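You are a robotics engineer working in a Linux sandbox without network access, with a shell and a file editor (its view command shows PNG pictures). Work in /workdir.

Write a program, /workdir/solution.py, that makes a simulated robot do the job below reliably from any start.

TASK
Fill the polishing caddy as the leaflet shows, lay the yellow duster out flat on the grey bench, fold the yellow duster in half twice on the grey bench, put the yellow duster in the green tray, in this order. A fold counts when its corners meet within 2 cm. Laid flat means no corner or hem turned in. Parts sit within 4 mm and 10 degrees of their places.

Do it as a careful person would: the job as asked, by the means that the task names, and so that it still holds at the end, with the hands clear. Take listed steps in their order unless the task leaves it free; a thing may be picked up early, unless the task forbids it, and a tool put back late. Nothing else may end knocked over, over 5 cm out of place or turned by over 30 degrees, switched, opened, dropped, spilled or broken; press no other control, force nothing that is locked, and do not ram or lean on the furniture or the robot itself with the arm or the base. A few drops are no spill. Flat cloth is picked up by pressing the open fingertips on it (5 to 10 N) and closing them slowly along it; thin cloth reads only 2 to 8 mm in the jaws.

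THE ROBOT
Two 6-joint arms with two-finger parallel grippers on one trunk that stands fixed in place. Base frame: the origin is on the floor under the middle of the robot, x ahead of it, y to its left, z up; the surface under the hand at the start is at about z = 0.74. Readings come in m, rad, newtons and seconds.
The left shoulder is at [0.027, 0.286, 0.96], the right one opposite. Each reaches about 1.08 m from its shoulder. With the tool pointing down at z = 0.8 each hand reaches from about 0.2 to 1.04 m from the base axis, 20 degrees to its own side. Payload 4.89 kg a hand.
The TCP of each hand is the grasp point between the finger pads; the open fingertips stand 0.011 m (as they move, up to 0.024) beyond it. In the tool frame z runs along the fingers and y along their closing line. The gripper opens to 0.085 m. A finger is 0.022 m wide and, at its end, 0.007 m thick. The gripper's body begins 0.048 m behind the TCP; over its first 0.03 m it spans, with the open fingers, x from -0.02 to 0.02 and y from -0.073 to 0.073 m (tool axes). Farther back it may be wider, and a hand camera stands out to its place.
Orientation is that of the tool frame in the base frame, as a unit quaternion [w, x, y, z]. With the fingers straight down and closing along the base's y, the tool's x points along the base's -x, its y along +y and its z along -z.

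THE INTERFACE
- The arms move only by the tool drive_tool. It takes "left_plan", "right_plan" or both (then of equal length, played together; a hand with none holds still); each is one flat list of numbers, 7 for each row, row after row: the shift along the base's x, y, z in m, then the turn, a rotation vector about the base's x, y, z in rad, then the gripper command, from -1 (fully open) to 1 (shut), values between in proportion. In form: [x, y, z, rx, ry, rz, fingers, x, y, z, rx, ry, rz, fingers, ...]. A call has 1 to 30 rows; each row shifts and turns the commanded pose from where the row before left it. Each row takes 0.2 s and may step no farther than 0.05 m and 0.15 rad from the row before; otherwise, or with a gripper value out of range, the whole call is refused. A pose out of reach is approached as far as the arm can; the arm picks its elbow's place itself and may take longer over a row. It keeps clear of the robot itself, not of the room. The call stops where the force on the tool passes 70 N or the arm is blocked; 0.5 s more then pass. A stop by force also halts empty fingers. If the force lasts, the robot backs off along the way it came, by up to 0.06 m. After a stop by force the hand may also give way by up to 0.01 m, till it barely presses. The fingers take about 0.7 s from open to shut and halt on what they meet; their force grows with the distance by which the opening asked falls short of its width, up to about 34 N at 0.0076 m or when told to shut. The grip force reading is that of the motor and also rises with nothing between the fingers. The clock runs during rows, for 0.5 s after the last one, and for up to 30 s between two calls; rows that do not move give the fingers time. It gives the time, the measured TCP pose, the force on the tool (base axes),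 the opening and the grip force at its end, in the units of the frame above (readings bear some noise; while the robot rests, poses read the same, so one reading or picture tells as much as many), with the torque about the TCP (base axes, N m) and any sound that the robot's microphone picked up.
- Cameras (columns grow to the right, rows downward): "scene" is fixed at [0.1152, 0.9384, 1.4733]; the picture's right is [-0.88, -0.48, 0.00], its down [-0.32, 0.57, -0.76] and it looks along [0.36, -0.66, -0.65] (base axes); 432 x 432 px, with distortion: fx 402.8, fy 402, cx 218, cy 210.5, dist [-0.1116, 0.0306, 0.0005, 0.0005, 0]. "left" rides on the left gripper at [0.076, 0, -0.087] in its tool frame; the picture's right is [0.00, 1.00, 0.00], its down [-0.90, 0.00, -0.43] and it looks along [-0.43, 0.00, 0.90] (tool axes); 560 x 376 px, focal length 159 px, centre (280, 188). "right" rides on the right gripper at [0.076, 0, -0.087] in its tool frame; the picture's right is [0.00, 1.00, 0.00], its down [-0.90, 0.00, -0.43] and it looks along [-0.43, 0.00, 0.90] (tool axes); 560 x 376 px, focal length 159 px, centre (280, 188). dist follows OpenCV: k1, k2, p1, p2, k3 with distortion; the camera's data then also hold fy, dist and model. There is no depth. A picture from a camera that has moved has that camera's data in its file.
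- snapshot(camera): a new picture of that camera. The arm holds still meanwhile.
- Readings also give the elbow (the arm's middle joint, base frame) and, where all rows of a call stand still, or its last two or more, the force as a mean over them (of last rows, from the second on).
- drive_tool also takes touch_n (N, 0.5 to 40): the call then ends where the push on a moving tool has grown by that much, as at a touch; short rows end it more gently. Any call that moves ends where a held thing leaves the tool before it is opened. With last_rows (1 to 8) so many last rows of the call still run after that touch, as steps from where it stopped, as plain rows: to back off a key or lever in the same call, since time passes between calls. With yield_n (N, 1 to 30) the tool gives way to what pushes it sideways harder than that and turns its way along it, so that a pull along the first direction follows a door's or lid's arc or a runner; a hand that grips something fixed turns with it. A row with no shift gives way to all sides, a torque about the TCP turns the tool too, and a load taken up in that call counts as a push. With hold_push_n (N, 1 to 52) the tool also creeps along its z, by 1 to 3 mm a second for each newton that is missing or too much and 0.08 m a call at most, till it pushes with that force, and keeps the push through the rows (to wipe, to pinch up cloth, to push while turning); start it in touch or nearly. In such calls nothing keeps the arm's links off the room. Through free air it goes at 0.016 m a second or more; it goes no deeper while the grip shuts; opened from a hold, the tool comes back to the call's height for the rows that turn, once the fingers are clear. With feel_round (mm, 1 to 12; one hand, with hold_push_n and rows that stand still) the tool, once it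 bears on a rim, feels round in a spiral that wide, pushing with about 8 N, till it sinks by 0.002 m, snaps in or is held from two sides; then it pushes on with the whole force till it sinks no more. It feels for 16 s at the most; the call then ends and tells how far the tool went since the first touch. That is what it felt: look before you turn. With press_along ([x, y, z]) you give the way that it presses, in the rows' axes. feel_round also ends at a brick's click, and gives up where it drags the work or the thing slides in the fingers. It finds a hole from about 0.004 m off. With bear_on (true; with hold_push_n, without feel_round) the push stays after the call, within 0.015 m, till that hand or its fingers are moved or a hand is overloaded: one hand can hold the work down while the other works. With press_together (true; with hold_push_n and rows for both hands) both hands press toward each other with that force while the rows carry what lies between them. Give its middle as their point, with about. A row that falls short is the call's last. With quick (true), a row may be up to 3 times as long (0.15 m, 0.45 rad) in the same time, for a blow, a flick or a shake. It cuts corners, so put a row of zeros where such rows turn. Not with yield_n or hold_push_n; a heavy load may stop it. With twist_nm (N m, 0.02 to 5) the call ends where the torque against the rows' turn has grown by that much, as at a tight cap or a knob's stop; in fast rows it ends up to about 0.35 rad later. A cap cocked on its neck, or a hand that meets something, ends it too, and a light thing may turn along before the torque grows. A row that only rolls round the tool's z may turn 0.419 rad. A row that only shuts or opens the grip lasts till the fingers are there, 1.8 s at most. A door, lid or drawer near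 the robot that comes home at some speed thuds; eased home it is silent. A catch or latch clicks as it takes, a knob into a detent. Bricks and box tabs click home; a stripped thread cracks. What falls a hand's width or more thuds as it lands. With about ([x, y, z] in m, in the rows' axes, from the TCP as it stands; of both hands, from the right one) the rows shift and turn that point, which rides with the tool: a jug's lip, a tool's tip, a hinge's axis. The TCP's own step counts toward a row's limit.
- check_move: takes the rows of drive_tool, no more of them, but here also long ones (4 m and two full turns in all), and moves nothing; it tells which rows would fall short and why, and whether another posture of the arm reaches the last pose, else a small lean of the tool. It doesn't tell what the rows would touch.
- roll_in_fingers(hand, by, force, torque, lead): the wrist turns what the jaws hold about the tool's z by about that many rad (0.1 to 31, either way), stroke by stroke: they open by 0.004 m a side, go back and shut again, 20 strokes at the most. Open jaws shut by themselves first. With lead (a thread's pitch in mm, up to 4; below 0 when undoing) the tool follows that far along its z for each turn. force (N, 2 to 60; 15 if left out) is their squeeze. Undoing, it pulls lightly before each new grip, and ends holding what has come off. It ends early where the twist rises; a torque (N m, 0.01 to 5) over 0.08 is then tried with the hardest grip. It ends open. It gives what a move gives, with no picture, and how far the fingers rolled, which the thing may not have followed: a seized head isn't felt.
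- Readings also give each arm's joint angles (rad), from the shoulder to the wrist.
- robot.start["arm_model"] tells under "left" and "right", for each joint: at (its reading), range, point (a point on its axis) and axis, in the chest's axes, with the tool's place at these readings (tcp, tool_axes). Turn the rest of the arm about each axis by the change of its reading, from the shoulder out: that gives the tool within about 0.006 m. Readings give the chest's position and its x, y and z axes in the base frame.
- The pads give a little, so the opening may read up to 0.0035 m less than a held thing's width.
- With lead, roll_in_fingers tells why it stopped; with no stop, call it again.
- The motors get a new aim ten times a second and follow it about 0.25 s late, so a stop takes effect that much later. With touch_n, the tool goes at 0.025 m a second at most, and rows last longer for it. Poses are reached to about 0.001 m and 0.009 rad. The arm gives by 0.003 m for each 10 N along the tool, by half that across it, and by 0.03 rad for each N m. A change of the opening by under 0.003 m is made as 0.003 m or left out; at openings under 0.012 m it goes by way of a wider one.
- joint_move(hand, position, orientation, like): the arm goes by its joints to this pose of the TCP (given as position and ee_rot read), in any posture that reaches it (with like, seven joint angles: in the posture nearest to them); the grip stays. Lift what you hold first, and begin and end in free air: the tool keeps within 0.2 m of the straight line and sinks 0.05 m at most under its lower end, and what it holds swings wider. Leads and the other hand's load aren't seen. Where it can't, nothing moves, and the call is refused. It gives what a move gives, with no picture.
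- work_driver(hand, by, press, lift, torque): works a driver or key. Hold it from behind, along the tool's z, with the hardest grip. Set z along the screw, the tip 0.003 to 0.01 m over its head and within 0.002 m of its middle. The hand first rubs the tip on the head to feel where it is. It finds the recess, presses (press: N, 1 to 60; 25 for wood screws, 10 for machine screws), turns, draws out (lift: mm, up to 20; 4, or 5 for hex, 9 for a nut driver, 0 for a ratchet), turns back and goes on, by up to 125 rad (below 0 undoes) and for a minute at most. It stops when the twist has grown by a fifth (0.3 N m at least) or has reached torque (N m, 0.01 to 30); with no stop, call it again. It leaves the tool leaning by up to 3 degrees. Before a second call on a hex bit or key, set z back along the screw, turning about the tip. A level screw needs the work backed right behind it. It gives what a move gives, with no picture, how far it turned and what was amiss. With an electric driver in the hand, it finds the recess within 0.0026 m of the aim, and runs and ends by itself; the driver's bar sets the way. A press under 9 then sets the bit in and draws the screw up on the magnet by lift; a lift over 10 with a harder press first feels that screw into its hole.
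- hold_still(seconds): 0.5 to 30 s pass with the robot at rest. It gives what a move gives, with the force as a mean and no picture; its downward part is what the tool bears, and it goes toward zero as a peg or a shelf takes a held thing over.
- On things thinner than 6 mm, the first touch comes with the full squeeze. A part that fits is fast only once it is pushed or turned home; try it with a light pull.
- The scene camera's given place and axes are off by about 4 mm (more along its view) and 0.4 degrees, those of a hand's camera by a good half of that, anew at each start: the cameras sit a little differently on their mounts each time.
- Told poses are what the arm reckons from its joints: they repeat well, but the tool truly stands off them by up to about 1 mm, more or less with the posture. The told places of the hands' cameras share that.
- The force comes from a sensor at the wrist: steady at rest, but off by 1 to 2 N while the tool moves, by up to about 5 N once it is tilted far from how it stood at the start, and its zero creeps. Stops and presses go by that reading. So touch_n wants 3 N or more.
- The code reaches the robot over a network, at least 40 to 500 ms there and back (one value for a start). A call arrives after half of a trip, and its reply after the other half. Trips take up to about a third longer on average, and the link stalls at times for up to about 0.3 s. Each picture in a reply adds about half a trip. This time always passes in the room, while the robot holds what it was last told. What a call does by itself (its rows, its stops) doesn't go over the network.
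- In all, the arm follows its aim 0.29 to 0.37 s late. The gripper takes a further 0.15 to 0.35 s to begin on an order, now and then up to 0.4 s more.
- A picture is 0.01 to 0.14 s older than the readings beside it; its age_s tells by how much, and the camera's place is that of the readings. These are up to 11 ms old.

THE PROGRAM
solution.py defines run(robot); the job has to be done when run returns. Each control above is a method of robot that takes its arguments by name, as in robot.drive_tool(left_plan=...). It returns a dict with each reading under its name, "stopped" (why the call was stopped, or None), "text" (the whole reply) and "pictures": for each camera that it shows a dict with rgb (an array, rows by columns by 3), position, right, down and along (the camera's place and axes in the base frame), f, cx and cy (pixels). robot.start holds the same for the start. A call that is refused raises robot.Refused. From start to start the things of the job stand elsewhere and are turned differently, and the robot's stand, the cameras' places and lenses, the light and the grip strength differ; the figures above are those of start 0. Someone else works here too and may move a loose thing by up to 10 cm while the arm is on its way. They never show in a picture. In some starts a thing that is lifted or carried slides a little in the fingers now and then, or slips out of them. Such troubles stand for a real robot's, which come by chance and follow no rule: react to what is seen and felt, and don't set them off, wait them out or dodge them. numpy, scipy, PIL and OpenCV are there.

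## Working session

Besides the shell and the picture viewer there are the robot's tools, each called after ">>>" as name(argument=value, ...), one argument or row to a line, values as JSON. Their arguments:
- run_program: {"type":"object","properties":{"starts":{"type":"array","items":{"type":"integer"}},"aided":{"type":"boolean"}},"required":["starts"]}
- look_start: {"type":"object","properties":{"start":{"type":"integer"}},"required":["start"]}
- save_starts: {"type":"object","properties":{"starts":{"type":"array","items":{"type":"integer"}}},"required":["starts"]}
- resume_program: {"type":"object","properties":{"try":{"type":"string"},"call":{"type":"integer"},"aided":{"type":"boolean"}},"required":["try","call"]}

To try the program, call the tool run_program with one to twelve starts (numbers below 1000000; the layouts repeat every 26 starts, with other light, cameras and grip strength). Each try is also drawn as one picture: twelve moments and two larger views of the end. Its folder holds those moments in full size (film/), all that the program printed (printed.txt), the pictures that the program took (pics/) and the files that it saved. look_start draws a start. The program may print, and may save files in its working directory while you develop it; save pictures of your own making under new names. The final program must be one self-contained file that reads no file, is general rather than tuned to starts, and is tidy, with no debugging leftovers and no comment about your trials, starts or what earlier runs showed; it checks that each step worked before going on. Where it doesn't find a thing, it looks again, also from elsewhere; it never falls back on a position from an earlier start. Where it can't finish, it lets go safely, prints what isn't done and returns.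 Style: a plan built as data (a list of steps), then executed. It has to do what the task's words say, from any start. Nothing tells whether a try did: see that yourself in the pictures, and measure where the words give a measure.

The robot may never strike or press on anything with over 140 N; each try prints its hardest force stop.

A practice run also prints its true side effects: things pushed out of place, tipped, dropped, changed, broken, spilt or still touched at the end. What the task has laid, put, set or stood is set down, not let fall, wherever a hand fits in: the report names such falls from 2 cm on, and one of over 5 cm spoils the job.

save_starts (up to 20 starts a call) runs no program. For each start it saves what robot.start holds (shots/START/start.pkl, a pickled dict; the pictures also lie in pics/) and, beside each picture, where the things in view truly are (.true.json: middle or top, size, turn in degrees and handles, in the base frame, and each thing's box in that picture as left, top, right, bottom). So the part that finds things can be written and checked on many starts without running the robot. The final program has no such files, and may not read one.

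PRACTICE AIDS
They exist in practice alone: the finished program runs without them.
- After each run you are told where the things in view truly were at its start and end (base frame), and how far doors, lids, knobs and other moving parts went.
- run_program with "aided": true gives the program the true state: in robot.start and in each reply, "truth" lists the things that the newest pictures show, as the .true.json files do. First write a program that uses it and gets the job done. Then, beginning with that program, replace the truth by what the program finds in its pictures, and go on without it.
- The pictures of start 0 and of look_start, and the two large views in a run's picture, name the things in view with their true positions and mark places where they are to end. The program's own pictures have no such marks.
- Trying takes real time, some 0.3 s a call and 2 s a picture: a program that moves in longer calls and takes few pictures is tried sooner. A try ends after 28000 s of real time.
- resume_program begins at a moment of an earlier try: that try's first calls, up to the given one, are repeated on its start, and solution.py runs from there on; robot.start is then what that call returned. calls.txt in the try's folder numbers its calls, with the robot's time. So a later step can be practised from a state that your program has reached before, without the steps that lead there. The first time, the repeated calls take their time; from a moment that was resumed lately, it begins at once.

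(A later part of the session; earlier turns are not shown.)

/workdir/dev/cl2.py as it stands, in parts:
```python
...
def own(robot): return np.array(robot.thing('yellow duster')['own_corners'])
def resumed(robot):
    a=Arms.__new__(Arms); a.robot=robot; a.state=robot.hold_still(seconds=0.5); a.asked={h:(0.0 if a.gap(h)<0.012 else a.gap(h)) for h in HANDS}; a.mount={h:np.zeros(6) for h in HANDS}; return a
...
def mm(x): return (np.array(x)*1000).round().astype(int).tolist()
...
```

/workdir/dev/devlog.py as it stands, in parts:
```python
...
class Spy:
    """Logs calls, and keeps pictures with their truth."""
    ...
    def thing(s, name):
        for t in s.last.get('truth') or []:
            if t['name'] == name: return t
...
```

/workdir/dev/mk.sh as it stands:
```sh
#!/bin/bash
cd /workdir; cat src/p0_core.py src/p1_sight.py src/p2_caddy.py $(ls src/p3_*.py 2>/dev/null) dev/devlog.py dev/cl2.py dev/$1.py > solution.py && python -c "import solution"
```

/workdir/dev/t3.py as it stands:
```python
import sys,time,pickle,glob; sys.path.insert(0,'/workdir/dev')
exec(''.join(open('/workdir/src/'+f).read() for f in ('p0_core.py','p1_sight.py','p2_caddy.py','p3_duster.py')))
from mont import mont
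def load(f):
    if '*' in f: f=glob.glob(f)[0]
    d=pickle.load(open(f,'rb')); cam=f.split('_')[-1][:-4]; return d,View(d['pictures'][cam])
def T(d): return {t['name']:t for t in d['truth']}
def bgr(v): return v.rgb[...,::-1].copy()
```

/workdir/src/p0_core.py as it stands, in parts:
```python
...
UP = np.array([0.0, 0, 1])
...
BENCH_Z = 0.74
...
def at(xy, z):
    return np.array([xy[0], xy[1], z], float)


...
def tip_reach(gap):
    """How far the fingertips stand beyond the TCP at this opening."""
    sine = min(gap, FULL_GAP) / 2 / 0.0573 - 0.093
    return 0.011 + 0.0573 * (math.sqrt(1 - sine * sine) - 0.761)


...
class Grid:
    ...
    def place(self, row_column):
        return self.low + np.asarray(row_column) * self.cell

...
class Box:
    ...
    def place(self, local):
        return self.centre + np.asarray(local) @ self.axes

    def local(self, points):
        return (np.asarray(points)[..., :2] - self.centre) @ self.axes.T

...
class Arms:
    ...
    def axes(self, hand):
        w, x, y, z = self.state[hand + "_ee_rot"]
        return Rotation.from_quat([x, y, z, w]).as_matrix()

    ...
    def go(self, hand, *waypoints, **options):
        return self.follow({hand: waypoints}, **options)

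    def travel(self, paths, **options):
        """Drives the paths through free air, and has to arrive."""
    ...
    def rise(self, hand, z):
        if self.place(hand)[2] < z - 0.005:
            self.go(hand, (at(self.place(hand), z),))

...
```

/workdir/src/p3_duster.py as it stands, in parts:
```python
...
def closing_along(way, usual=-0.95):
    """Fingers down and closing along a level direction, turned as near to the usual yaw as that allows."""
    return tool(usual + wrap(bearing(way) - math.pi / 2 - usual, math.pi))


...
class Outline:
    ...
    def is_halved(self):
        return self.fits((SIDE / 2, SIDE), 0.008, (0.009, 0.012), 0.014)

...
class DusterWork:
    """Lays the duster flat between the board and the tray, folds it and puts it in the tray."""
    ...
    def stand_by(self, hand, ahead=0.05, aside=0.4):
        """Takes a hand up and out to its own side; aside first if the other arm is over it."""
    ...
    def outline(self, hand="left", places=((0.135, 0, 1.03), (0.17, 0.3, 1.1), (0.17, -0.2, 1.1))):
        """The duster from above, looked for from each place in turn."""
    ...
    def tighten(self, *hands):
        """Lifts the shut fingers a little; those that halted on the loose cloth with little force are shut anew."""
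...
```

```bash
cd /workdir && cat src/p0_core.py
```

```text
"""Fills the polishing caddy, then lays the duster flat, folds it twice and puts it in the tray."""
import collections
import copy
import functools
import itertools
import math

import cv2
import numpy as np
from scipy import ndimage, optimize
from scipy.spatial.transform import Rotation

DOWN = np.array([[-1.0, 0, 0], [0, 1, 0], [0, 0, -1]])
UP = np.array([0.0, 0, 1])
FULL_GAP = 0.085
HANDS = ("left", "right")
CAMERA = np.array([0.076, 0, -0.087])
SHOULDERS = {"left": np.array([0.06, 0.42]), "right": np.array([0.06, -0.42])}
CLEAR_ROWS = 203

BENCH_Z = 0.74
BOARD_Z = 0.749
CADDY_Z = 0.773
POCKET_Z = 0.755
BOARD_SIZE = (0.33, 0.28)
CADDY_SIZE = (0.128, 0.232)

# Each paint is one or more boxes of log(red / green), log(green / blue) and log(brightness), the bench being zero.
PAINTS = {
    "bench": [(-0.03, 0.04, -0.02, 0.05, -0.35, 0.2)],
    "board": [(0.1, 0.25, 0.13, 0.36, -0.15, 0.7)],
    "caddy": [(0.27, 0.65, 0.12, 0.6, -1.6, 0.55)],
    "floor": [(0.05, 0.25, 0.25, 0.7, -1.0, 0.0)],
    "duster": [(0.08, 0.3, 0.5, 2.0, -0.9, 0.9)],
    "duster in shade": [(0.1, 0.42, 0.6, 2.0, -2.2, 0.9)],
    "green": [(-0.7, -0.1, 0.03, 0.45, -1.4, 0.5)],
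    "steel": [(-0.02, 0.04, -0.06, 0.0, -0.8, 0.35), (0.0, 0.18, -0.03, 0.25, -0.9, -0.35)],
    "paper": [(0.04, 0.12, 0.14, 0.35, 0.1, 0.7), (0.1, 0.24, 0.22, 0.45, -0.6, 0.1)],
    "cream": [(-0.02, 0.08, 0.0, 0.16, 0.5, 1.2), (0.05, 0.2, 0.1, 0.35, -0.3, 0.5)],
    "red": [(0.65, 2.0, -0.05, 0.3, -0.7, 0.9), (0.3, 0.7, -0.05, 0.08, 0.3, 0.9)],
    "metal": [(-0.03, 0.2, -0.03, 0.25, -1.2, 0.0), (-0.03, 0.06, -0.03, 0.06, 0.0, 1.2)],
    "handle": [(0.3, 0.42, 0.45, 0.65, -0.4, 0.6)],
    "brass": [(0.3, 0.5, 0.8, 2.0, -0.7, 0.5)],
    "bristle": [(0.15, 0.24, 0.11, 0.22, -0.4, 0.05), (0.12, 0.3, 0.12, 0.32, -1.0, -0.4)],
    "orange": [(0.38, 0.75, 0.55, 1.8, -0.4, 0.9)],
    "black": [(-0.05, 0.25, -0.05, 0.2, -2.5, -0.4), (-0.03, 0.1, -0.05, 0.06, -0.4, 0.1)],
    "blue": [(-0.8, -0.1, -0.7, -0.17, -1.3, 0.7)],
    "white": [(-0.06, 0.06, -0.1, 0.1, 0.4, 1.2), (0.0, 0.22, 0.0, 0.36, -0.5, 0.4)],
}


class Trouble(Exception):
    """A step cannot be finished."""


def unit(v):
    v = np.asarray(v, float)
    return v / max(np.linalg.norm(v), 1e-12)


def turn(axis, angle):
    return Rotation.from_rotvec(unit(axis) * angle).as_matrix()


def at(xy, z):
    return np.array([xy[0], xy[1], z], float)


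def heading(angle):
    return np.stack([np.cos(angle), np.sin(angle)], -1)


def bearing(v):
    return math.atan2(v[1], v[0])


def wrap(angle, period=2 * math.pi):
    return (angle + period / 2) % period - period / 2


def upright_to(axis):
    """The shortest turn that takes the vertical to this axis."""
    return turn(np.cross(UP, axis) + [1e-9, 0, 0], math.acos(np.clip(axis[2], -1, 1)))


def tool(yaw=0.0, pitch=0.0):
    """Fingers down, turned by yaw; a positive pitch swings the fingertips away from the camera's side."""
    return turn(UP, yaw) @ turn([0, 1, 0], -pitch) @ DOWN


def yaw_of(axes):
    return wrap(bearing(axes[:, 1]) - math.pi / 2)


def tip_reach(gap):
    """How far the fingertips stand beyond the TCP at this opening."""
    sine = min(gap, FULL_GAP) / 2 / 0.0573 - 0.093
    return 0.011 + 0.0573 * (math.sqrt(1 - sine * sine) - 0.761)


def between(axes, goal, shares):
    """The turns that take the hand these shares of the way to new axes, never swinging round by the back."""
    swing = yaw_of(goal) - yaw_of(axes)
    tilt = Rotation.from_matrix(turn(UP, -swing) @ goal @ axes.T).as_rotvec()
    return Rotation.from_rotvec(np.outer(shares, UP * swing)) * Rotation.from_rotvec(np.outer(shares, tilt))


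def hand_boxes(gap):
    """The hand as boxes in its own axes: the two far corners of each."""
    spans = [(-0.011, 0.011, gap / 2 + 0.013, -0.025, tip_reach(gap)), (-0.015, 0.015, gap / 2 + 0.033, -0.06, -0.024),
             (-0.02, 0.02, 0.072, -0.095, -0.06), (-0.057, 0.04, 0.04, -0.25, -0.08), (0.04, 0.1, 0.025, -0.13, -0.082)]
    return np.array([[(back, -side, high), (front, side, low)] for back, front, side, high, low in spans])


def clearance(place, axes, boxes, points):
    """How near boxes that ride with the hand come to any of the points; negative where they would strike one."""
    local = ((points - place) @ axes)[:, None]
    beyond = np.maximum(boxes[:, 0] - local, local - boxes[:, 1])
    return (np.linalg.norm(beyond.clip(0), axis=-1) + beyond.max(-1).clip(None, 0)).min()


def lowest(place, axes, boxes):
    return place[2] + (boxes * axes[2]).min(1).sum(1).min()


class Grid:
    """A map of a part of the bench: rows run along x, columns along y."""

    def __init__(self, low, high, cell):
        self.low, self.cell = np.array(low, float), cell
        self.shape = tuple(int(round(n)) + 1 for n in (np.array(high) - self.low) / cell)
        self.xy = self.low + np.moveaxis(np.indices(self.shape), 0, -1) * cell

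    def points(self, z):
        return np.dstack([self.xy, np.full(self.shape, z)])

    def place(self, row_column):
        return self.low + np.asarray(row_column) * self.cell

    def index(self, xy):
        return (np.asarray(xy)[..., :2] - self.low) / self.cell


class Box:
    """A level rectangle."""

    def __init__(self, centre, yaw, size):
        self.centre, self.yaw, self.size = np.array(centre[:2], float), yaw, np.array(size, float)
        self.axes = np.array([heading(yaw), heading(yaw + math.pi / 2)])

    def place(self, local):
        return self.centre + np.asarray(local) @ self.axes

    def local(self, points):
        return (np.asarray(points)[..., :2] - self.centre) @ self.axes.T

    def outside(self, points):
        """How far the points lie beyond the edge; negative within."""
        return (np.abs(self.local(points)) - self.size / 2).max(-1)

    def corners(self):
        return self.place(np.array([[1, 1], [-1, 1], [-1, -1], [1, -1]]) * self.size / 2)


class View:
    """One picture of a hand's camera."""

    def __init__(self, data):
        self.rgb = np.asarray(data["rgb"])
        self.place = np.array(data["position"], float)
        self.axes = np.array([data["right"], data["down"], data["along"]], float)
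        self.focal = float(data["f"])
        self.centre = np.array([data["cx"], data["cy"]], float) - 0.5
        self.pixels = np.dstack(np.indices(self.rgb.shape[:2])[::-1])
        self.colour = self.rgb.astype(np.float32) / self.grey().astype(np.float32)
        red, green, blue = np.moveaxis(np.log(self.colour + 0.03), 2, 0)
        self.tone = np.dstack([red - green, green - blue, np.maximum(np.maximum(red, green), blue)])
        burnt_out = self.rgb[..., :2] > 247
        self.tone[..., :2][burnt_out] = self.tone[..., :2][burnt_out].clip(0.02)
        self.matches, self.behind = {}, None

    def remounted(self, mount):
        """The same picture with the camera shifted and turned in its own axes."""
        view = copy.copy(self)
        view.place = self.place + mount[:3] @ self.axes
        view.axes = Rotation.from_rotvec(mount[3:]).as_matrix() @ self.axes
        return view

    def grey(self):
        """The colour of the bench in this picture."""
        x = self.on_plane(self.pixels[:CLEAR_ROWS:3, ::3], BENCH_Z)[..., 0]
        seen = self.rgb[:CLEAR_ROWS:3, ::3].astype(float)
        on_bench = (x > 0.45) & (x < 0.9)
        seen = seen[on_bench] if on_bench.sum() > 300 else seen.reshape(-1, 3)
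        grey = np.array([140.0, 138, 132])
        for reach in (0.25, 0.15, 0.08):
            ratio = seen / grey
            near = (np.ptp(ratio, axis=1) < reach * ratio.max(1)) & (ratio.max(1) > 0.4) & (seen.max(1) < 235)
            if near.sum() > 10:
                grey = np.median(seen[near], axis=0)
        return grey

    def match(self, paint):
        """How well each pixel fits a paint, from 0 to 1."""
        if paint not in self.matches:
            fits = []
            for box in np.array(PAINTS[paint], np.float32):
                miss = np.maximum(box[::2] - self.tone, self.tone - box[1::2]).clip(0) / np.float32([0.04, 0.04, 0.12])
                fits.append(np.exp(-0.5 * (miss ** 2).sum(-1)))
            self.matches[paint] = np.max(fits, axis=0)
        return self.matches[paint]

    def project(self, points):
        q = (np.asarray(points, float) - self.place) @ self.axes.T
        return q[..., :2] / np.maximum(q[..., 2:], 1e-4) * self.focal + self.centre

    def rays(self, pixels):
        n = (np.asarray(pixels, float) - self.centre) / self.focal
        return np.concatenate([n, np.ones_like(n[..., :1])], -1) @ self.axes

    def on_plane(self, pixels, z):
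        d = self.rays(pixels)
        return self.place + d * ((z - self.place[2]) / np.minimum(d[..., 2:], -1e-6))

    def sample(self, image, points):
        """The image at a two-dimensional array of points; zero where they are out of sight."""
        px = self.project(points).astype(np.float32)
        return cv2.remap(image, px[..., 0], px[..., 1], cv2.INTER_LINEAR)


class Arms:
    """Moves the hands along paths of poses and keeps the newest readings."""

    def __init__(self, robot):
        self.robot = robot
        self.state = robot.start
        self.asked = {h: 0.0 if self.gap(h) < 0.012 else self.gap(h) for h in HANDS}
        self.mount = {h: np.zeros(6) for h in HANDS}

    def place(self, hand):
        return np.array(self.state[hand + "_position"], float)

    def axes(self, hand):
        w, x, y, z = self.state[hand + "_ee_rot"]
        return Rotation.from_quat([x, y, z, w]).as_matrix()

    def gap(self, hand):
        return self.state[hand + "_finger_gap"]

    def fingertips(self, hand):
        return self.place(hand) + self.axes(hand)[:, 2] * tip_reach(self.asked[hand])

    def look(self, camera):
        return View(self.robot.snapshot(camera=camera)["pictures"][camera]).remounted(self.mount[camera])

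    def rows(self, paths, step=0.048, spin=0.14):
        """Rows that take each hand through its waypoints (place, axes, opening; None keeps it), in step."""
        now = {h: (self.place(h), self.axes(h), self.asked[h]) for h in paths}
        rows = {h: [] for h in paths}
        for waypoints in zip(*paths.values()):
            then = {h: [old if new is None else new for old, new in zip(now[h], (*waypoint, None, None))]
                    for h, waypoint in zip(paths, waypoints)}
            shifts = {h: np.subtract(then[h][0], now[h][0]) for h in paths}
            n = max(1, *(math.ceil(max(np.linalg.norm(shifts[h]) / step,
                                       between(now[h][1], then[h][1], [0.01]).magnitude()[0] * 100 / spin)) for h in paths))
            for h in paths:
                turned = between(now[h][1], then[h][1], np.linspace(0, 1, n + 1))
                grip = float(np.clip(1 - 2 * then[h][2] / FULL_GAP, -1, 1))
                rows[h] += [[*(shifts[h] / n).tolist(), *r, grip] for r in (turned[1:] * turned[:-1].inv()).as_rotvec().tolist()]
            now = then
        return rows

    def reaches(self, paths):
        rows = self.rows(paths, step=0.25, spin=0.6)
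        try:
            reply = self.robot.check_move(**{h + "_plan": sum(r, []) for h, r in rows.items()})
        except self.robot.Refused:
            return False
        return "short" not in reply["text"]

    def follow(self, paths, step=0.048, spin=0.14, **options):
        """Drives the paths; False where the robot stopped on the way."""
        rows = self.rows(paths, step, spin)
        for first in range(0, len(next(iter(rows.values()))), 30):
            part = {h: r[first:first + 30] for h, r in rows.items()}
            try:
                self.state = self.robot.drive_tool(**{h + "_plan": sum(r, []) for h, r in part.items()}, **options)
            except self.robot.Refused as refusal:
                raise Trouble(f"a move was refused: {refusal}") from refusal
            for h, r in part.items():
                self.asked[h] = (1 - r[-1][6]) * FULL_GAP / 2
            if self.state["stopped"]:
                return False
        return True

    def go(self, hand, *waypoints, **options):
        return self.follow({hand: waypoints}, **options)

    def travel(self, paths, **options):
        """Drives the paths through free air, and has to arrive."""
        if not self.follow(paths, **options):
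            raise Trouble(self.state["stopped"])
        for h, path in paths.items():
            places = [waypoint[0] for waypoint in path if waypoint[0] is not None]
            if places and np.linalg.norm(self.place(h) - places[-1]) > 0.012:
                raise Trouble(f"the {h} hand fell short of its aim")

    def move(self, hand, *waypoints, **options):
        self.travel({hand: waypoints}, **options)

    def open(self, *hands, gap):
        for _ in range(3):
            if self.follow({h: [(None, None, gap), (None,)] for h in hands}):
                return

    def rise(self, hand, z):
        if self.place(hand)[2] < z - 0.005:
            self.go(hand, (at(self.place(hand), z),))

    def look_down_on(self, hand, xy, z, yaw=0.0, gap=None):
        """A picture with the camera straight over a spot, and the TCP at this height."""
        axes = tool(yaw)
        self.move(hand, (at(xy[:2] - (axes @ CAMERA)[:2], z), axes, gap))
        return self.look(hand)
```

```bash
cd /workdir && grep -n "def fold" -A48 dev/p3_run065.py | sed -n 1,150p; cat dev/devlog.py; cat dev/cl2.py | head -120
```

```text
371:    def fold(self, spots, across, gap, starts, way):
372-        """Pinches a ridge, lifts it till both halves hang together, and draws them down on the bench at a low slope."""
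373-        axes = closing_along(across)
374-        if not self.pinch({h: (xy, axes) for h, xy in spots.items()}, gap):
375-            raise Trouble("the duster could not be pinched")
376-        touch = CLOTH_Z + SIDE / 2 + 0.02 - 0.27 * gap
377-        hover = (0, touch + 0.018, 0.2)
378-        profile = [hover] * 4 + [(0.05, touch - 0.024, 0.2), (0.12, touch - 0.034, 0.3), (0.22, 0.785, DRAG_LEAN),
379-                                 (0.245, 0.773, DRAG_LEAN)]
380-        self.carry({h: [(at(xy, 0.86),), (at((xy + starts[h]) / 2, touch + 0.02),)]
381-                    + [(at(starts[h] + way * run, z), leaning(closing_along(way), way, lean)) for run, z, lean in profile]
382-                    for h, xy in spots.items()})
383-        self.release(*spots, gap=0.022)
384-        self.stand_by("right")
385-        return self.outline()
386-
387:    def fold_once(self):
388-        box = self.outline().box
389-        half = box.size[1] / 2 - 0.014
390-        spots = {h: box.place((0, LEFTWARD[h] * half)) for h in HANDS}
391-        starts = {h: self.spot(0.305, LEFTWARD[h] * (half - 0.002)) for h in HANDS}
392-        if not self.fold(spots, box.axes[0], 0.045, starts, -AHEAD).fits((SIDE / 2, SIDE), 0.008, (0.009, 0.012), 0.014):
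393-            raise Trouble("the first fold is not even")
394-
395:    def fold_again(self):
396-        box = self.outline().box
397-        spots, starts = {"left": box.place((0.005, -0.003))}, {"left": self.spot(0.14, -0.165)}
398-        if not self.fold(spots, box.axes[1], FULL_GAP, starts, LEFT).fits(SIDE / 2, 0.012, 0.02, 0.022):
399-            raise Trouble("the second fold is not even")
400-
401-    def scoop(self, gap=0.045):
402-        """Slides the lower finger of the leaning left hand under the last fold and grips it; gives the way it faces."""
403-        arms = self.arms
404-        for _ in range(3):
405-            box = self.outline().box
406-            axes = leaning(closing_along(box.axes[1]), box.axes[1], DRAG_LEAN)
407-            toe = axes[:, 2] * tip_reach(gap) - axes[:, 1] * np.sign(axes[2, 1]) * (gap / 2 + 0.007)
408-            before, under = (box.place((0.005, box.size[1] / 2 + beyond)) for beyond in (0.012, -0.016))
409-            arms.move("left", (at(before, 0.85) - toe, axes, gap), (at(before, BENCH_Z + 0.01) - toe,))
410-            arms.go("left", (at(before, BENCH_Z - 0.01) - toe,), touch_n=3)
411-            arms.go("left", (at(under - toe[:2], arms.place("left")[2] + 0.0005),), step=0.012)
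412-            arms.go("left", (None, None, 0.0), (None,))
413-            if self.tighten("left"):
414-                return box.axes[1]
415-            self.release("left")
416-        raise Trouble("the folded duster could not be gripped")
417-
418-    def straighten(self):
419-        """Draws the folded duster a little way by its fold, which takes the slack out of its lowest layer."""
420-        way = self.scoop()
421-        place = self.arms.place("left")
422-        self.carry({"left": [(place + at(0.012 * way, 0.01),), (place + at(0.03 * way, -0.012),)]})
423-        self.release("left", gap=0.022)
424-        if not self.outline().fits(SIDE / 2, 0.008, 0.011, 0.016):
425-            raise Trouble("the corners do not meet")
426-
427-    def put_in_tray(self):
428-        """Draws the folded duster over the rim into the tray, so low that its layers stay on each other."""
429-        tray = self.find_tray()
430-        self.scoop()
431-        axes = leaning(closing_along(tray.axes[1]), tray.axes[1], DRAG_LEAN)
432-        profile = ((-0.115, 0.825), (-0.02, 0.81), (0.04, 0.785), (0.073, 0.777))
433-        self.carry({"left": [(at(self.arms.place("left"), 0.81),)]
434-                    + [(at(tray.place((0.008, run)), z), axes) for run, z in profile]})
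435-        self.release("left", gap=0.022)
436-        self.check_tray()
437-
438-    def check_tray(self):
439-        tray = self.find_tray()
440-        shape = self.outline_in(self.arms.look("left"), tray.centre - 0.25, tray.centre + 0.25)
441-        if not shape or tray.outside(shape.edge).max() > 0:
442-            raise Trouble("the duster is not in the tray")
443-        if not shape.fits(SIDE / 2, 0.008, 0.019, 0.02):

# ---------------------------------------------------------------- dev only
import json as _json, time as _time, pickle as _pickle
class Spy:
    """Logs calls, and keeps pictures with their truth."""
    def __init__(s, robot):
        s.r = robot; s.start = robot.start; s.Refused = robot.Refused; s.n = 0; s.t0 = _time.time(); s.last = s.rd = robot.start; s.k = 0
        s.log = open('log.txt', 'w')
    def __getattr__(s, name):
        f = getattr(s.r, name)
        def call(**kw):
            r = f(**kw); s.n += 1
            if name == 'check_move': return r
            s.last = r
            if 'time' in r: s.rd = r
            o = {k: (len(v) // 7 if k.endswith('_plan') else v) for k, v in kw.items()}
            hs = [h for h in ('left', 'right') if h + '_plan' in kw or kw.get('hand') == h]
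            line = f"#{s.n} t={r.get('time','')} real={_time.time()-s.t0:.0f} {name} {o} " + ' '.join(f"{h}:p={r[h+'_position']} F={r[h+'_wrist_force']} gap={r[h+'_finger_gap']} gf={r[h+'_grasp_force']}" for h in hs)
            if r.get('stopped'): line += ' STOP ' + r['stopped'][:110]
            extra = [l for l in r['text'].split('\n') if not l.startswith(('left', 'right', 'chest', 'time', 'taken', 'stopped in'))]
            if extra: line += ' TEXT ' + ' | '.join(extra)[:300]
            if name == 'snapshot':
                s.k += 1
                _pickle.dump({**s.rd, **r}, open(f'snap{s.k:03d}_{kw["camera"]}.pkl', 'wb'))
                line += f' snap{s.k:03d}'
                d = s.thing('yellow duster')
                if d and s.cloth: line += f" open={d['lies_open']} top={d['top_z']} own={d['own_corners']}"
            s.log.write(line + '\n'); s.log.flush()
            return r
        return call
    cloth = True
    def thing(s, name):
        for t in s.last.get('truth') or []:
            if t['name'] == name: return t
    def note(s, *a):
        s.log.write('   ' + ' '.join(str(np.round(x, 4).tolist()) if isinstance(x, (np.ndarray, float)) else str(x) for x in a) + '\n'); s.log.flush()
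import os
RUN=int(os.path.basename(os.getcwd())[:3]) if os.path.basename(os.getcwd())[:3].isdigit() else 0
def own(robot): return np.array(robot.thing('yellow duster')['own_corners'])
def resumed(robot):
    a=Arms.__new__(Arms); a.robot=robot; a.state=robot.hold_still(seconds=0.5); a.asked={h:(0.0 if a.gap(h)<0.012 else a.gap(h)) for h in HANDS}; a.mount={h:np.zeros(6) for h in HANDS}; return a
def must(ok):
    if not ok: raise RuntimeError('stopped')
def spread_of(o): return round(1000*max(np.linalg.norm(p-q) for p in o for q in o))
def mm(x): return (np.array(x)*1000).round().astype(int).tolist()
def pinchV(a,spots,gap,push,rows=2):
    must(a.follow({h:[(at(q,0.82),R,gap),(at(q,0.754+tip_reach(gap)),)] for h,(q,R) in spots.items()}))
    a.follow({h:[(at(q,0.745),)] for h,(q,R) in spots.items()},touch_n=4)
    a.follow({h:[(None,),(None,),(None,)] for h in spots},hold_push_n=push)
    tq=[a.state[h+'_torque'] for h in spots]
    a.follow({h:[(None,)]+[(None,None,gap*(1-(k+1)/rows)) for k in range(rows)]+[(None,)] for h in spots},hold_push_n=push)
    return tq
def rel(robot,a,tag,cam='scene',hand='left'):
    robot.snapshot(camera=cam); o=own(robot); t=robot.thing('yellow duster')
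    z=np.argsort(o[:,2]); 
    print(tag,'xy',spread_of(o[:,:2]),'3d',spread_of(o),'shift',mm(o[:2,:2].mean(0)-o[2:,:2].mean(0)),mm(o-o.mean(0)),'tcp',mm(o.mean(0)-a.place(hand)),'top',t['top_z'],'gap',a.gap(hand)); return o
def scoop3(a,d,edge,way,lean,gap,depth,usual=-0.95,dz=-0.0005):
    axes = leaning(closing_along(way,usual), way, lean)
    toe = axes[:, 2] * tip_reach(gap) - axes[:, 1] * np.sign(axes[2, 1]) * (gap / 2 + 0.007)
    before, under = edge+way*0.012, edge-way*depth
    a.move("left", (at(before, 0.85) - toe, axes, gap), (at(before, BENCH_Z + 0.01) - toe,))
    a.go("left", (at(before, BENCH_Z - 0.01) - toe,), touch_n=3); f0=a.state['left_wrist_force']
    a.go("left", (at(under - toe[:2], a.place("left")[2] + dz),), step=0.012); print('F',f0,a.state['left_wrist_force'],mm(a.place('left')+toe))
    a.go("left", (None, None, 0.0), (None,))
    d.tighten('left')
def tips(a,h='left'): return a.place(h)+a.axes(h)[:,2]*tip_reach(0)
def tipped(xy,z,way,lean):
    ax=leaning(closing_along(way),way,lean); return (at(xy,z)-ax[:,2]*tip_reach(0),ax)
```

```bash
cd /workdir && ls runs | tail -60 | tr '\n' ' '; for d in runs/065_* runs/06[6-9]_*; do [ -f $d/log.txt ] || continue; echo "== $d"; awk '/> fold_again/{f=1} f&&/< pinch/{print} f&&/= fold_again/{print; f=0}' $d/log.txt | cut -c1-200; done 2>/dev/null | head -90
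```

```text
056_start11 057_start11 058_start11 059_start11 060_start11 061_start11 062_start11 063_start11 064_start11 065_start26 065_start32 065_start35 065_start37 065_start39 065_start41 065_start43 065_start45 065_start47 065_start48 065_start49 065_start51 066_start11 067_start11 068_start11 069_start11 070_start11 071_start11 072_start11 073_start11 074_start11 075_start11 076_start11 077_start11 078_start27 078_start28 078_start29 078_start30 078_start31 078_start33 078_start34 078_start36 078_start38 078_start40 078_start42 078_start44 079_start11 080_start11 081_start11 082_start29 082_start52 082_start53 082_start54 082_start56 082_start57 082_start58 082_start59 082_start60 082_start61 082_start62 082_start63 == runs/065_start26
== runs/065_start32
   < pinch True 0.0036 0.0852
   = fold_again FAILED 0.25 0.776 [6, 6, 7, 20, 20, 23] [[1, 5, 1], [-5, 2, 2], [7, -14, -2], [-4, 6, -2]]
   < pinch True 0.0032 0.0852
   = fold_again 0.28 0.767 [11, 14, 19, 27, 28, 34] [[17, -4, -2], [8, 6, -4], [-9, 3, 3], [-16, -5, 4]]
== runs/065_start35
   < pinch True 0.004 0.0851
   = fold_again 0.26 0.768 [5, 10, 10, 11, 14, 17] [[2, -5, 0], [-4, 2, 4], [7, 4, -5], [-7, -2, 2]]
   < pinch True 0.004 0.0848
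   = fold_again 0.27 0.767 [6, 11, 13, 13, 14, 15] [[5, 5, -4], [-2, -3, -3], [1, -7, 0], [-3, 6, 7]]
== runs/065_start37
   < pinch True 0.0035 0.0851
   = fold_again 0.26 0.767 [2, 9, 10, 10, 11, 11] [[0, -4, 0], [-4, 5, 3], [5, 4, -1], [-1, -5, -1]]
== runs/065_start39
   < pinch True 0.0043 0.0853
   = fold_again 0.27 0.756 [3, 5, 5, 9, 9, 10] [[0, -4, 0], [0, -2, 2], [4, 5, -2], [-3, 0, -1]]
== runs/065_start41
   < pinch True 0.0035 0.0851
   = fold_again 0.25 0.778 [5, 16, 16, 26, 28, 41] [[19, 14, -2], [-16, -7, 3], [-2, -1, 0], [-1, -6, -2]]
== runs/065_start43
== runs/065_start45
   < pinch True 0.0038 0.0847
   = fold_again 0.26 0.766 [3, 7, 8, 9, 16, 17] [[-1, -7, 1], [0, 1, 0], [2, 9, -3], [-2, -5, 3]]
== runs/065_start47
== runs/065_start48
   < pinch True 0.004 0.0852
   = fold_again 0.26 0.767 [3, 8, 8, 9, 17, 17] [[-2, -6, 1], [0, 1, -1], [5, 9, -2], [-4, -5, 3]]
== runs/065_start49
   < pinch True 0.0032 0.0853
   = fold_again 0.24 0.777 [5, 27, 32, 41, 41, 43] [[-18, -8, 6], [-4, 29, -3], [13, -11, -3], [8, -10, -2]]
== runs/065_start51
   < pinch True 0.0072 0.085
   = fold_again FAILED 0.29 0.789 [20, 116, 121, 128, 133, 147] [[-57, 68, -6], [-42, -78, 7], [57, 11, 3], [43, 0, -6]]
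== runs/066_start11
== runs/067_start11
== runs/068_start11
== runs/069_start11
```

```bash
cd /workdir && ls dev | tr '\n' ' '; cat dev/exp37.py; cat dev/vq.py; cat dev/vs.py
```

```text
base.py cad0.py cl0.py cl1.py cl2.py col1.py colstat.py crops.py devlog.py dims.py exp10.py exp11.py exp12.py exp13.py exp14.py exp15.py exp16.py exp17.py exp18.py exp19.py exp2.py exp20.py exp21.py exp22.py exp23.py exp24.py exp25.py exp26.py exp27.py exp28.py exp29.py exp3.py exp30.py exp31.py exp32.py exp33.py exp34.py exp35.py exp36.py exp37.py exp38.py exp39.py exp4.py exp5.py exp6.py exp7.py exp8.py exp9.py gf.py hang.py ins1.py lg.sh mk.sh mkfinal.sh mkfull.sh mont.py p2_run078.py p3_old.py p3_run041.py p3_run065.py p3_run072.py p3_run078.py pinches.py rect.py run_caddy.py run_cloth.py run_full.py run_var.py side.py spreads.py stats1.py story.py summ.py summ2.py t3.py t_broad.py t_cal.py t_find.py t_find2.py t_flat.py t_held.py t_mid.py t_room.py t_seat.py t_sign.py v35.py v36.py v37.py v38.py v39.py v65.py vh.py vq.py vs.py def h2_paths(d,box,gap,splay,start=-0.165):
    half=box.size[0]/2-0.018
    out={'left':1,'right':-1}
    spots={h:box.place((out[h]*half,0)) for h in HANDS}
    def pose(h,xy,z,lean,way=LEFT,g=0.0):
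        ahead=np.array([way[1],-way[0]])
        ax=leaning(leaning(closing_along(way),ahead*out[h],splay[h]),way,lean)
        return (at(xy,z)-ax[:,2]*tip_reach(g),ax)
    x0=box.centre[0]-d.origin[0]
    starts={h:d.spot(x0+out[h]*(half-0.002),start) for h in HANDS}
    touch=CLOTH_Z+SIDE/2+0.02-0.27*gap-0.024
    prof=[(0,touch+0.018,0.2)]*4+[(0.05,touch-0.024,0.2),(0.12,touch-0.034,0.3),(0.22,0.765,0.6),(0.245,0.756,0.6)]
    app={h:[(*pose(h,spots[h],0.86,0,box.axes[1],gap),gap),pose(h,spots[h],0.76,0,box.axes[1],gap)] for h in HANDS}
    car={h:[pose(h,spots[h],0.84,0,box.axes[1]),pose(h,(spots[h]+starts[h])/2,touch+0.02,0)]+[pose(h,starts[h]+LEFT*r,z,l) for r,z,l in prof] for h in HANDS}
    return app,car
def why(a,paths):
    rows=a.rows(paths,step=0.25,spin=0.6)
    try: t=a.robot.check_move(**{h+"_plan":sum(r,[]) for h,r in rows.items()})['text']
    except Exception as e: return str(e)[:200]
    return 'ok' if 'short' not in t else t[:260].replace('\n',' ')
def run(robot):
    robot=Spy(robot); a=resumed(robot); d=DusterWork(a,None)
    d.origin=o0=np.array([0.445,0.097]); d.stand_by('right')
    box=d.outline().box; rel(robot,a,'begin','left'); print(mm(box.centre),mm(box.size))
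    gap=0.065; best=None
    for sp in ((0.15,0.15),(0.25,0.25),(0.35,0.35),(0.45,0.45),(0.55,0.55),(0.3,0.55)):
        res=[]
        for o in ((0.445,0.097),(0.445,0.295),(0.395,0.295),(0.395,0.095)):
            d.origin=np.array(o); b=Box(box.centre-o0+o,box.yaw,box.size)
            app,car=h2_paths(d,b,gap,dict(zip(HANDS,sp)))
            res.append(why(a,{h:app[h]+car[h] for h in HANDS}))
        print(sp,res)
        if best is None and res[0]=='ok': best=sp
    d.origin=o0
    if best is None: return
    best=tuple(max(b,0.3) for b in best); print('use',best)
    app,car=h2_paths(d,box,gap,dict(zip(HANDS,best)))
    a.travel(app)
    a.follow({h:[(a.place(h)-0.03*UP,)] for h in HANDS},touch_n=4); print('touch',[mm(a.fingertips(h)) for h in HANDS])
    closing=[(None,None,g) for g in np.linspace(gap,0,math.ceil(gap/0.015)+1)]
    a.follow({h:[(None,),(None,),*closing,(None,)] for h in HANDS},hold_push_n=7); print([a.gap(h) for h in HANDS])
    d.tighten(*HANDS); print([a.gap(h) for h in HANDS]); robot.snapshot(camera='scene')
    d.carry({h:car[h][:6] for h in HANDS}); rel(robot,a,'hang')
    d.carry({h:car[h][6:] for h in HANDS}); rel(robot,a,'down')
    a.open(*HANDS,gap=0.022); back={h:a.place(h)-0.04*a.axes(h)[:,2] for h in HANDS}
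    a.follow({h:[(back[h],),(at(back[h],0.9),)] for h in HANDS},step=0.03); print([mm(a.place(h)) for h in HANDS])
    a.go('right',(at(d.spot(0.0,-0.2),0.95),DOWN)); d.stand_by('right')
    s=d.outline(); rel(robot,a,'end','left'); print(mm(s.box.centre),mm(s.box.size),s.is_quartered())
exec(open('/workdir/dev/t3.py').read())
# usage: vq.py cols size run:k,k ...   contrast-stretched views of the duster
cols=int(sys.argv[1]); size=float(sys.argv[2]); px=1600//cols; ims=[];lab=[]
for a in sys.argv[3:]:
    r,ks=a.split(':'); run=glob.glob('runs/'+r)[0]
    for k in ks.split(','):
        d,v=load(f'{run}/snap{int(k):03d}*'); t=T(d)['yellow duster']; c=np.array(t['centre'][:2])
        g=Grid(c-size/2,c+size/2,size/(px-1)); p=v.project(g.points(0.752)).astype(np.float32)
        im=cv2.remap(bgr(v),p[...,0],p[...,1],cv2.INTER_CUBIC); m=v.sample(v.match('duster'),g.points(0.752))>0.5
        G=im[...,1].astype(float); med=np.median(G[m]); e=np.clip(150+(G/med-1)*450,0,255).astype(np.uint8)
        im=np.where(m[...,None],np.dstack([e//2,e,e]),im)
        for i,o in enumerate(t['own_corners']):
            q=g.index(v.on_plane(v.project(o),0.752))[::-1].round().astype(int); cv2.circle(im,tuple(q.tolist()),3,[(0,0,255),(255,0,0),(255,0,255),(0,160,0)][i],-1)
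        ims.append(im[::-1,::-1].copy()[:px,:px]); lab.append(run[5:8]+'_'+run.split('start')[1]+':'+k)
mont(ims,'view/a.png',cols,1,lab)
exec(open('/workdir/dev/story.py').read().split("if __name__")[0])
# usage: vs.py cols px run:k,k ...
cols=int(sys.argv[1]); px=int(sys.argv[2]); ims=[];lab=[]
for a in sys.argv[3:]:
    r,ks=a.split(':'); run=glob.glob('runs/'+r)[0]
    for k in ks.split(','):
        ims.append(top(run,k,0.48,px)); lab.append(run.split('start')[1]+':'+k)
mont(ims,'view/a.png',cols,1,lab)
```

```bash
cd /workdir && grep -l pinchV dev/exp*.py; for f in $(grep -l pinchV dev/exp*.py); do echo "=== $f"; cut -c1-220 $f | head -30; done | head -120; for d in runs/04[2-9]_start11 runs/05*_start11; do echo "== $d"; head -c 700 $d/printed.txt; done 2>/dev/null | cut -c1-200 | head -120
```

```text
dev/exp13.py
dev/exp14.py
=== dev/exp13.py
import os
def pinchV(a,spots,gap,push,rows):
    must(a.follow({h:[(at(q,0.82),R,gap),(at(q,0.752+tip_reach(gap)),)] for h,(q,R) in spots.items()}))
    a.follow({h:[(at(q,0.745),)] for h,(q,R) in spots.items()},touch_n=4)
    a.follow({h:[(None,),(None,),(None,)] for h in spots},hold_push_n=push)
    tq=[a.state[h+'_torque'] for h in spots]
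    a.follow({h:[(None,)]+[(None,None,gap*(1-(k+1)/rows)) for k in range(rows)]+[(None,)] for h in spots},hold_push_n=push)
    return tq
def run(robot):
    robot=Spy(robot); a=resumed(robot); k=int(os.path.basename(os.getcwd())[:3])%4
    b=box(a.look('left'),0.45,0.205); b=b[np.argsort(-b[:,0])]; o0=own(robot)
    f,n=b[:2].mean(0),b[2:].mean(0); h=unit(f-n); y=math.atan2(h[1],h[0])
    gap,push,rows,together=[(0.075,7,2,True),(0.075,7,2,False),(0.075,12,10,True),(0.062,10,8,False)][k]
    sp={'left':(f-h*0.02,tool(y,0)),'right':(n+h*0.016,tool(y,0.3))}
    a.follow({k:[(at(q+(h if k=='left' else -h)*0.05,0.9),R,gap)] for k,(q,R) in sp.items()})
    def rep(tag):
        a.look('left'); d=own(robot)-o0
        print(tag,'dy',(d[:,1]*1000).round().tolist(),'dx',(d[:,0]*1000).round().tolist(),[a.gap(k) for k in HANDS])
    print(gap,push,rows,together)
    if together: print(pinchV(a,sp,gap,push,rows)); rep('both')
    else:
        print(pinchV(a,{'left':sp['left']},gap,push,rows)); rep('far')
        print(pinchV(a,{'right':sp['right']},gap,push,rows)); rep('near')
    a.follow({k:[(a.place(k)+[0,0,0.135],),(None,),(None,)] for k in HANDS},step=0.03); a.look('scene')
    print('hang',((a.place('left')[2]-0.024-own(robot)[:,2])*1000).round().tolist(),(own(robot)[:,0]*1000).round().tolist(),[a.gap(k) for k in HANDS])
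=== dev/exp14.py
def run(robot):
    robot=Spy(robot); a=resumed(robot); a.look('left'); o0=own(robot)
    gap,push,rows=[(0.075,7,2),(0.085,7,6),(0.065,10,4),(0.075,12,2)][RUN%4]
    far=o0.mean(0)[:2]; L=o0[o0[:,1]>far[1]].mean(0)[:2]; Rr=o0[o0[:,1]<far[1]].mean(0)[:2]; d=unit(L-Rr); n=np.array([d[1],-d[0]])
    c=far-n*0.08; R=tool(bearing(n)); h='left'
    print(gap,push,rows,'torque',pinchV(a,{h:(c,R)},gap,push,rows))
    a.look('left'); e=own(robot)-o0; print('pinched dy',mm(e[:,1]),'dx',mm(e[:,0]),a.gap(h))
    must(a.go(h,(at(c,0.84),),(at(c-d*0.03,0.90),),(at(c-d*0.10,0.915),),(None,),(None,),step=0.03)); robot.snapshot(camera='scene'); o=own(robot)
    print('hang',mm(a.place(h)-o),a.gap(h))
    must(a.go(h,(at(c-d*0.09,0.89),),(at(c+d*0.0,0.81),),(at(c+d*0.06,0.785),),(at(c+d*0.09,0.778),),step=0.03)); robot.snapshot(camera='scene')
    print('laid',spread_of(own(robot)))
    a.go(h,(None,None,0.03),(None,),(a.place(h)+at(d*0.0,0.06),))
    a.go(h,(at(c-[0.076,0]*np.array(-1),0.98),DOWN,0.085)); a.look(h); o=own(robot); print('end',spread_of(o),mm(o-o.mean(0)))
== runs/046_start11
pinched [[8, -49, 0], [-1, -34, 0], [-33, 26, 0], [-36, 31, 1]] 0.0048
Traceback (most recent call last):
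  File "solution.py", line 1330, in run
    a.move('right',(at(d.spot(-0.1,-0.36),0.93),tool(0.9,1.0)))
    ~~~~~~^^^^^^^^^^^^^^^^^^^^^^^^^^^^^^^^^^^^^^^^^^^^^^^^^^^^^
  File "solution.py", line 304, in move
    self.travel({hand: waypoints}, **options)
    ~~~~~~~~~~~^^^^^^^^^^^^^^^^^^^^^^^^^^^^^^
  File "solution.py", line 301, in travel
    raise Trouble(f"the {h} hand fe== runs/047_start11
0.085 0.028 7 0.005
gathered [[-1, -28, 0], [-1, -27, 0], [-4, 26, 0], [-4, 26, -1]] 0.0264 0.765
pinched [[14, -59, 0], [4, -37, 1], [-25, 33, 0], [-27, 36, 1]] 0.0048
hover spread 63 [[74, 17, -140], [65, -12, -156], [48, -23, -160], [43, -37, -147]] top 0.92 gap 0.0048
end spread 59 [[29, 24, -1], [6, -4, -4], [-15, -14, -2], [-18, -5, 6]] top 0.772 gap 0.0851
== runs/048_start11
0.066 0.0 7 0.005
gathered [[3, -34, 0], [2, -27, 0], [2, 31, 0], [2, 31, -1]] 0.0044 0.778
pinched [[4, -33, 1], [3, -27, 0], [2, 36, 0], [3, 36, -1]] 0.0033
hover spread 48 [[72, 13, -150], [69, -8, -161], [57, -25, -157], [57, -33, -152]] top 0.921 gap 0.0033
end spread 31 [[13, 16, -3], [4, -6, -4], [-7, -7, 1], [-8, -4, 6]] top 0.763 gap 0.0851
== runs/049_start11
0.085 0.04 5 0.005
gathered [[-1, -22, 0], [0, -21, 0], [-2, 20, 0], [-2, 21, -1]] 0.0392 0.759
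pinched [[0, -31, 0], [1, -31, 0], [-2, 16, 0], [1, 34, -1]] 0.004
hover spread 34 [[70, 10, -152], [68, -7, -159], [52, 7, -175], [64, -16, -153]] top 0.906 gap 0.004
end spread 58 [[12, 20, -2], [0, 5, -2], [-15, -32, -2], [4, 8, 8]] top 0.785 gap 0.0851
== runs/050_start11
0.075 0.018 7 -0.02
gathered [[-10, -22, 0], [-9, -22, 0], [-9, 23, 0], [-9, 23, 0]] 0.0161 0.767
pinched [[-10, -25, 0], [-8, -24, 0], [-9, 29, 0], [-9, 29, -1]] 0.0048
hover spread 69 [[80, 14, -159], [51, 11, -175], [80, -38, -154], [75, -47, -147]] top 0.911 gap 0.0044
end spread 71 [[22, 15, -1], [-46, -7, -1], [12, -5, -1], [11, -4, 4]] top 0.767 gap 0.0851
== runs/051_start11
0.066 0.016
pinched [[9, -35, 0], [4, -23, 0], [1, 24, 0], [3, 36, -2]] 0.0029
hover spread 34 [[62, 7, -150], [59, -10, -168], [59, -16, -168], [59, -27, -147]] top 0.925 gap 0.0029
end spread 33 [[6, 16, -1], [-11, -12, -3], [1, -12, -3], [3, 7, 8]] top 0.778 gap 0.0851
[159, 175] [138, 7]
True
tidy spread 33 [[7, 14, -1], [-11, -12, -3], [0, -10, -2], [3, 8, 6]] top 0.774 gap 0.0851
[160, 176] [137, 25]
== runs/052_start11
0.066 -0.016
pinched [[-17, -21, 2], [-15, -16, 0], [-9, 28, 0], [-9, 28, -1]] 0.0048
hover spread 67 [[59, 34, -163], [21, 18, -180], [70, -9, -164], [74, -16, -157]] top 0.918 gap 0.0048
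== runs/053_start11
0.074 0.016
pinched [[10, -36, 0], [4, -23, 0], [1, 23, 0], [0, 34, -1]] 0.0029
hover spread 30 [[64, 8, -150], [58, -11, -168], [57, -13, -170], [60, -20, -147]] top 0.925 gap 0.0029
end spread 38 [[9, 19, -1], [-12, -13, -3], [1, -13, -3], [3, 8, 8]] top 0.777 gap 0.0851
[161, 175] [140, 5]
True
tidy spread 37 [[10, 16, 0], [-12, -14, -3], [-1, -12, -2], [2, 9, 7]] top 0.774 gap 0.0847
[162, 176] [138, 23]
== runs/054_start11
0.074 -0.016
pinched [[-16, -18, 1], [-15, -16, 0], [-13, 27, 0], [-12, 27, -2]] 0.0048
hover spread 53 [[51, 38, -163], [29, 19, -178], [65, 1, -164], [70, -7, -158]] top 0.918 gap 0.0048
== runs/055_start11
True [5, 131]
scooped spread 312 [[61, 16, -34], [56, 18, -37], [76, -293, -46], [76, -291, -39]] top 0.785 gap 0.004
0 spread 306 [[59, 26, -32], [54, 26, -37], [76, -274, -90], [76, -272, -84]] top 0.828 gap 0.004
1 spread 279 [[57, 35, -22], [53, 37, -26], [76, -215, -143], [76, -213, -137]] top 0.882 gap 0.004
2 spread 226 [[67, 25, -25], [59, 36, -24], [75, -144, -160], [75, -142, -154]] top 0.901 gap 0.004
3 spread 155 [[71, 26, -19], [66, 35, -25], [75, -75, -134], [75, -73, -128]] top 0.877 gap 0.0035
4 spread 81 [[70, 31, -20], [68, 34, -23], [74, -19, -84], [74, -17, -77]] top 0.831 gap 0.0035
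5 spread 48 [[72, 28, -10], [68, 35, -10], [71, 5, -47], [71, 6, -41]] top 0.804 gap 0.00== runs/056_start11
True [5, 131]
scooped spread 311 [[61, 16, -36], [55, 17, -39], [75, -293, -47], [75, -291, -40]] top 0.783 gap 0.004
0 spread 314 [[65, 26, -26], [58, 30, -33], [77, -282, -59], [77, -278, -53]] top 0.795 gap 0.004
1 spread 285 [[64, 36, -13], [57, 44, -7], [76, -231, -79], [76, -228, -73]] top 0.823 gap 0.0035
2 spread 193 [[72, 22, -22], [70, 31, -25], [75, -151, -89], [75, -148, -83]] top 0.842 gap 0.0035
3 spread 126 [[72, 23, -18], [70, 31, -24], [75, -82, -79], [75, -79, -73]] top 0.83 gap 0.0035
4 spread 75 [[75, 17, -6], [70, 32, -12], [74, -26, -59], [74, -24, -52]] top 0.811 gap 0.0035
5 spread 55 [[74, 14, 1], [68, 34, -4], [71, -2, -46], [71, -1, -39]] top 0.802 gap 0.0035
end s== runs/057_start11
True [4, 131]
scooped spread 312 [[63, 17, -33], [57, 19, -35], [76, -292, -46], [76, -291, -39]] top 0.782 gap 0.0044
dragged spread 313 [[63, 15, -36], [58, 16, -39], [74, -296, -47], [74, -294, -40]] top 0.782 gap 0.0044
[4, 135]
down spread 69 [[69, 33, -11], [65, 42, -4], [70, -19, -36], [70, -18, -31]] top 0.794 gap 0.004
end spread 24 [[-1, -5, 1], [3, 10, 10], [-1, -3, -9], [-1, -3, -4]] top 0.762 gap 0.0851
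[163, 160] [135, -25] [6, 5, 5, 7]
end spread 35 [[3, 6, 2], [7, 19, 5], [-4, -13, -7], [-5, -12, -1]] top 0.767 gap 0.0851
== runs/058_start11
True [4, 141]
scooped spread 315 [[61, 10, -46], [57, 12, -46], [76, -302, -46], [76, -300, -40]] top 0.782 gap 0.0024
dragged spread 315 [[61, 10, -47], [58, 11, -47], [74, -304, -47], [75, -302, -41]] top 0.782 gap 0.0024
[5, 143]
down spread 71 [[64, 42, -9], [57, 49, 0], [73, -10, -36], [73, -9, -29]] top 0.795 gap 0.002
end spread 22 [[-3, -5, 2], [0, 9, 9], [1, -3, -9], [1, -2, -2]] top 0.763 gap 0.0851
[160, 160] [135, -23] [3, 5, 4, 6]
== runs/059_start11
start spread 21 [[-3, -4, 2], [-3, 6, 8], [4, -1, -10], [4, 1, -2]] from tcp [6, -102, -281] top 0.763 gap 0.0851
toe [592, 167, 739]
under spread 20 [[-3, -5, 2], [-3, 5, 8], [4, -1, -10], [3, 1, -2]] from tcp [72, -139, -23] top 0.763 gap 0.0451
shut spread 23 [[-3, -1, 4], [-3, 8, 8], [4, -5, -10], [4, -2, -2]] from tcp [72, -148, -23] top 0.765 gap 0.0029
tight spread 24 [[-3, -1, 3], [-3, 10, 8], [3, -6, -10], [3, -3, -2]] from tcp [73, -146, -37] top 0.776 gap 0.0029
rim spread 32 [[-1, 6, 2], [-1, 16, 8], [1, -12, -9], [1, -10, -1]] from tcp [67, -134, -75] top 0.814 gap 0.0029
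in spread 35 [[-2, 8, 3], [-2, 18, 7], [1, -13, -9], [1, -11, -2]] from tcp [71, -157, -24] top 0.768 gap 0.
```

```bash
cd /workdir && cat > dev/exp40.py <<'EOF'
def run(robot):
    robot=Spy(robot); a=resumed(robot); d=DusterWork(a,None); h='left'
    d.origin=np.array([0.445,0.097]); d.stand_by('right')
    # gap, x offset, push, rows, gap at which the press ends
    V=[(0.085,0.005,7,6,0),(0.085,0.005,14,6,0),(0.085,0.005,4,6,0),(0.085,0.005,7,5,0.018),(0.085,0.005,7,1,0),(0.085,0.012,7,5,0.018),(0.085,0.005,22,6,0),(0.085,0.0,7,6,0)]
    for gap,dx,push,rows,stop in V:
        s=d.outline(); box=s.box; o0=own(robot); order=np.lexsort((-o0[:,2],-np.sign(o0[:,1]-box.centre[1])))
        print('--',gap,dx,push,rows,stop,'box',mm(box.size),s.is_halved(),'corners',mm(box.local(o0[order])),'top',robot.thing('yellow duster')['top_z'])
        xy=box.place((dx,-0.003)); axes=closing_along(box.axes[1])
        a.travel({h:[(at(xy,0.88),axes,gap),(at(xy,0.756+tip_reach(gap)),)]})
        a.go(h,(at(xy,BENCH_Z+0.005),),touch_n=min(4,push))
        a.go(h,(None,),(None,),*[(None,None,g) for g in np.linspace(gap,stop,rows+1)],(None,),hold_push_n=push)
        if stop:
            a.go(h,(a.place(h)+0.005*UP,),(None,None,0.0),(None,))
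        g0=a.gap(h); d.tighten(h); robot.snapshot(camera=h)
        print('   pinched',g0,a.gap(h),'moved',mm((own(robot)-o0)[order][:,:2]),'snap',robot.k)
        a.go(h,(at(xy,BENCH_Z+0.02),),touch_n=4)
        a.go(h,(None,),(None,),*[(None,None,g) for g in np.linspace(0.012,gap,7)],(None,),(None,),hold_push_n=7)
        a.rise(h,0.88)
    s=d.outline(); o0=own(robot); print(mm(s.box.size),mm(s.box.local(o0[order])))
EOF
bash dev/mk.sh exp40
```

```text
(no output)
```

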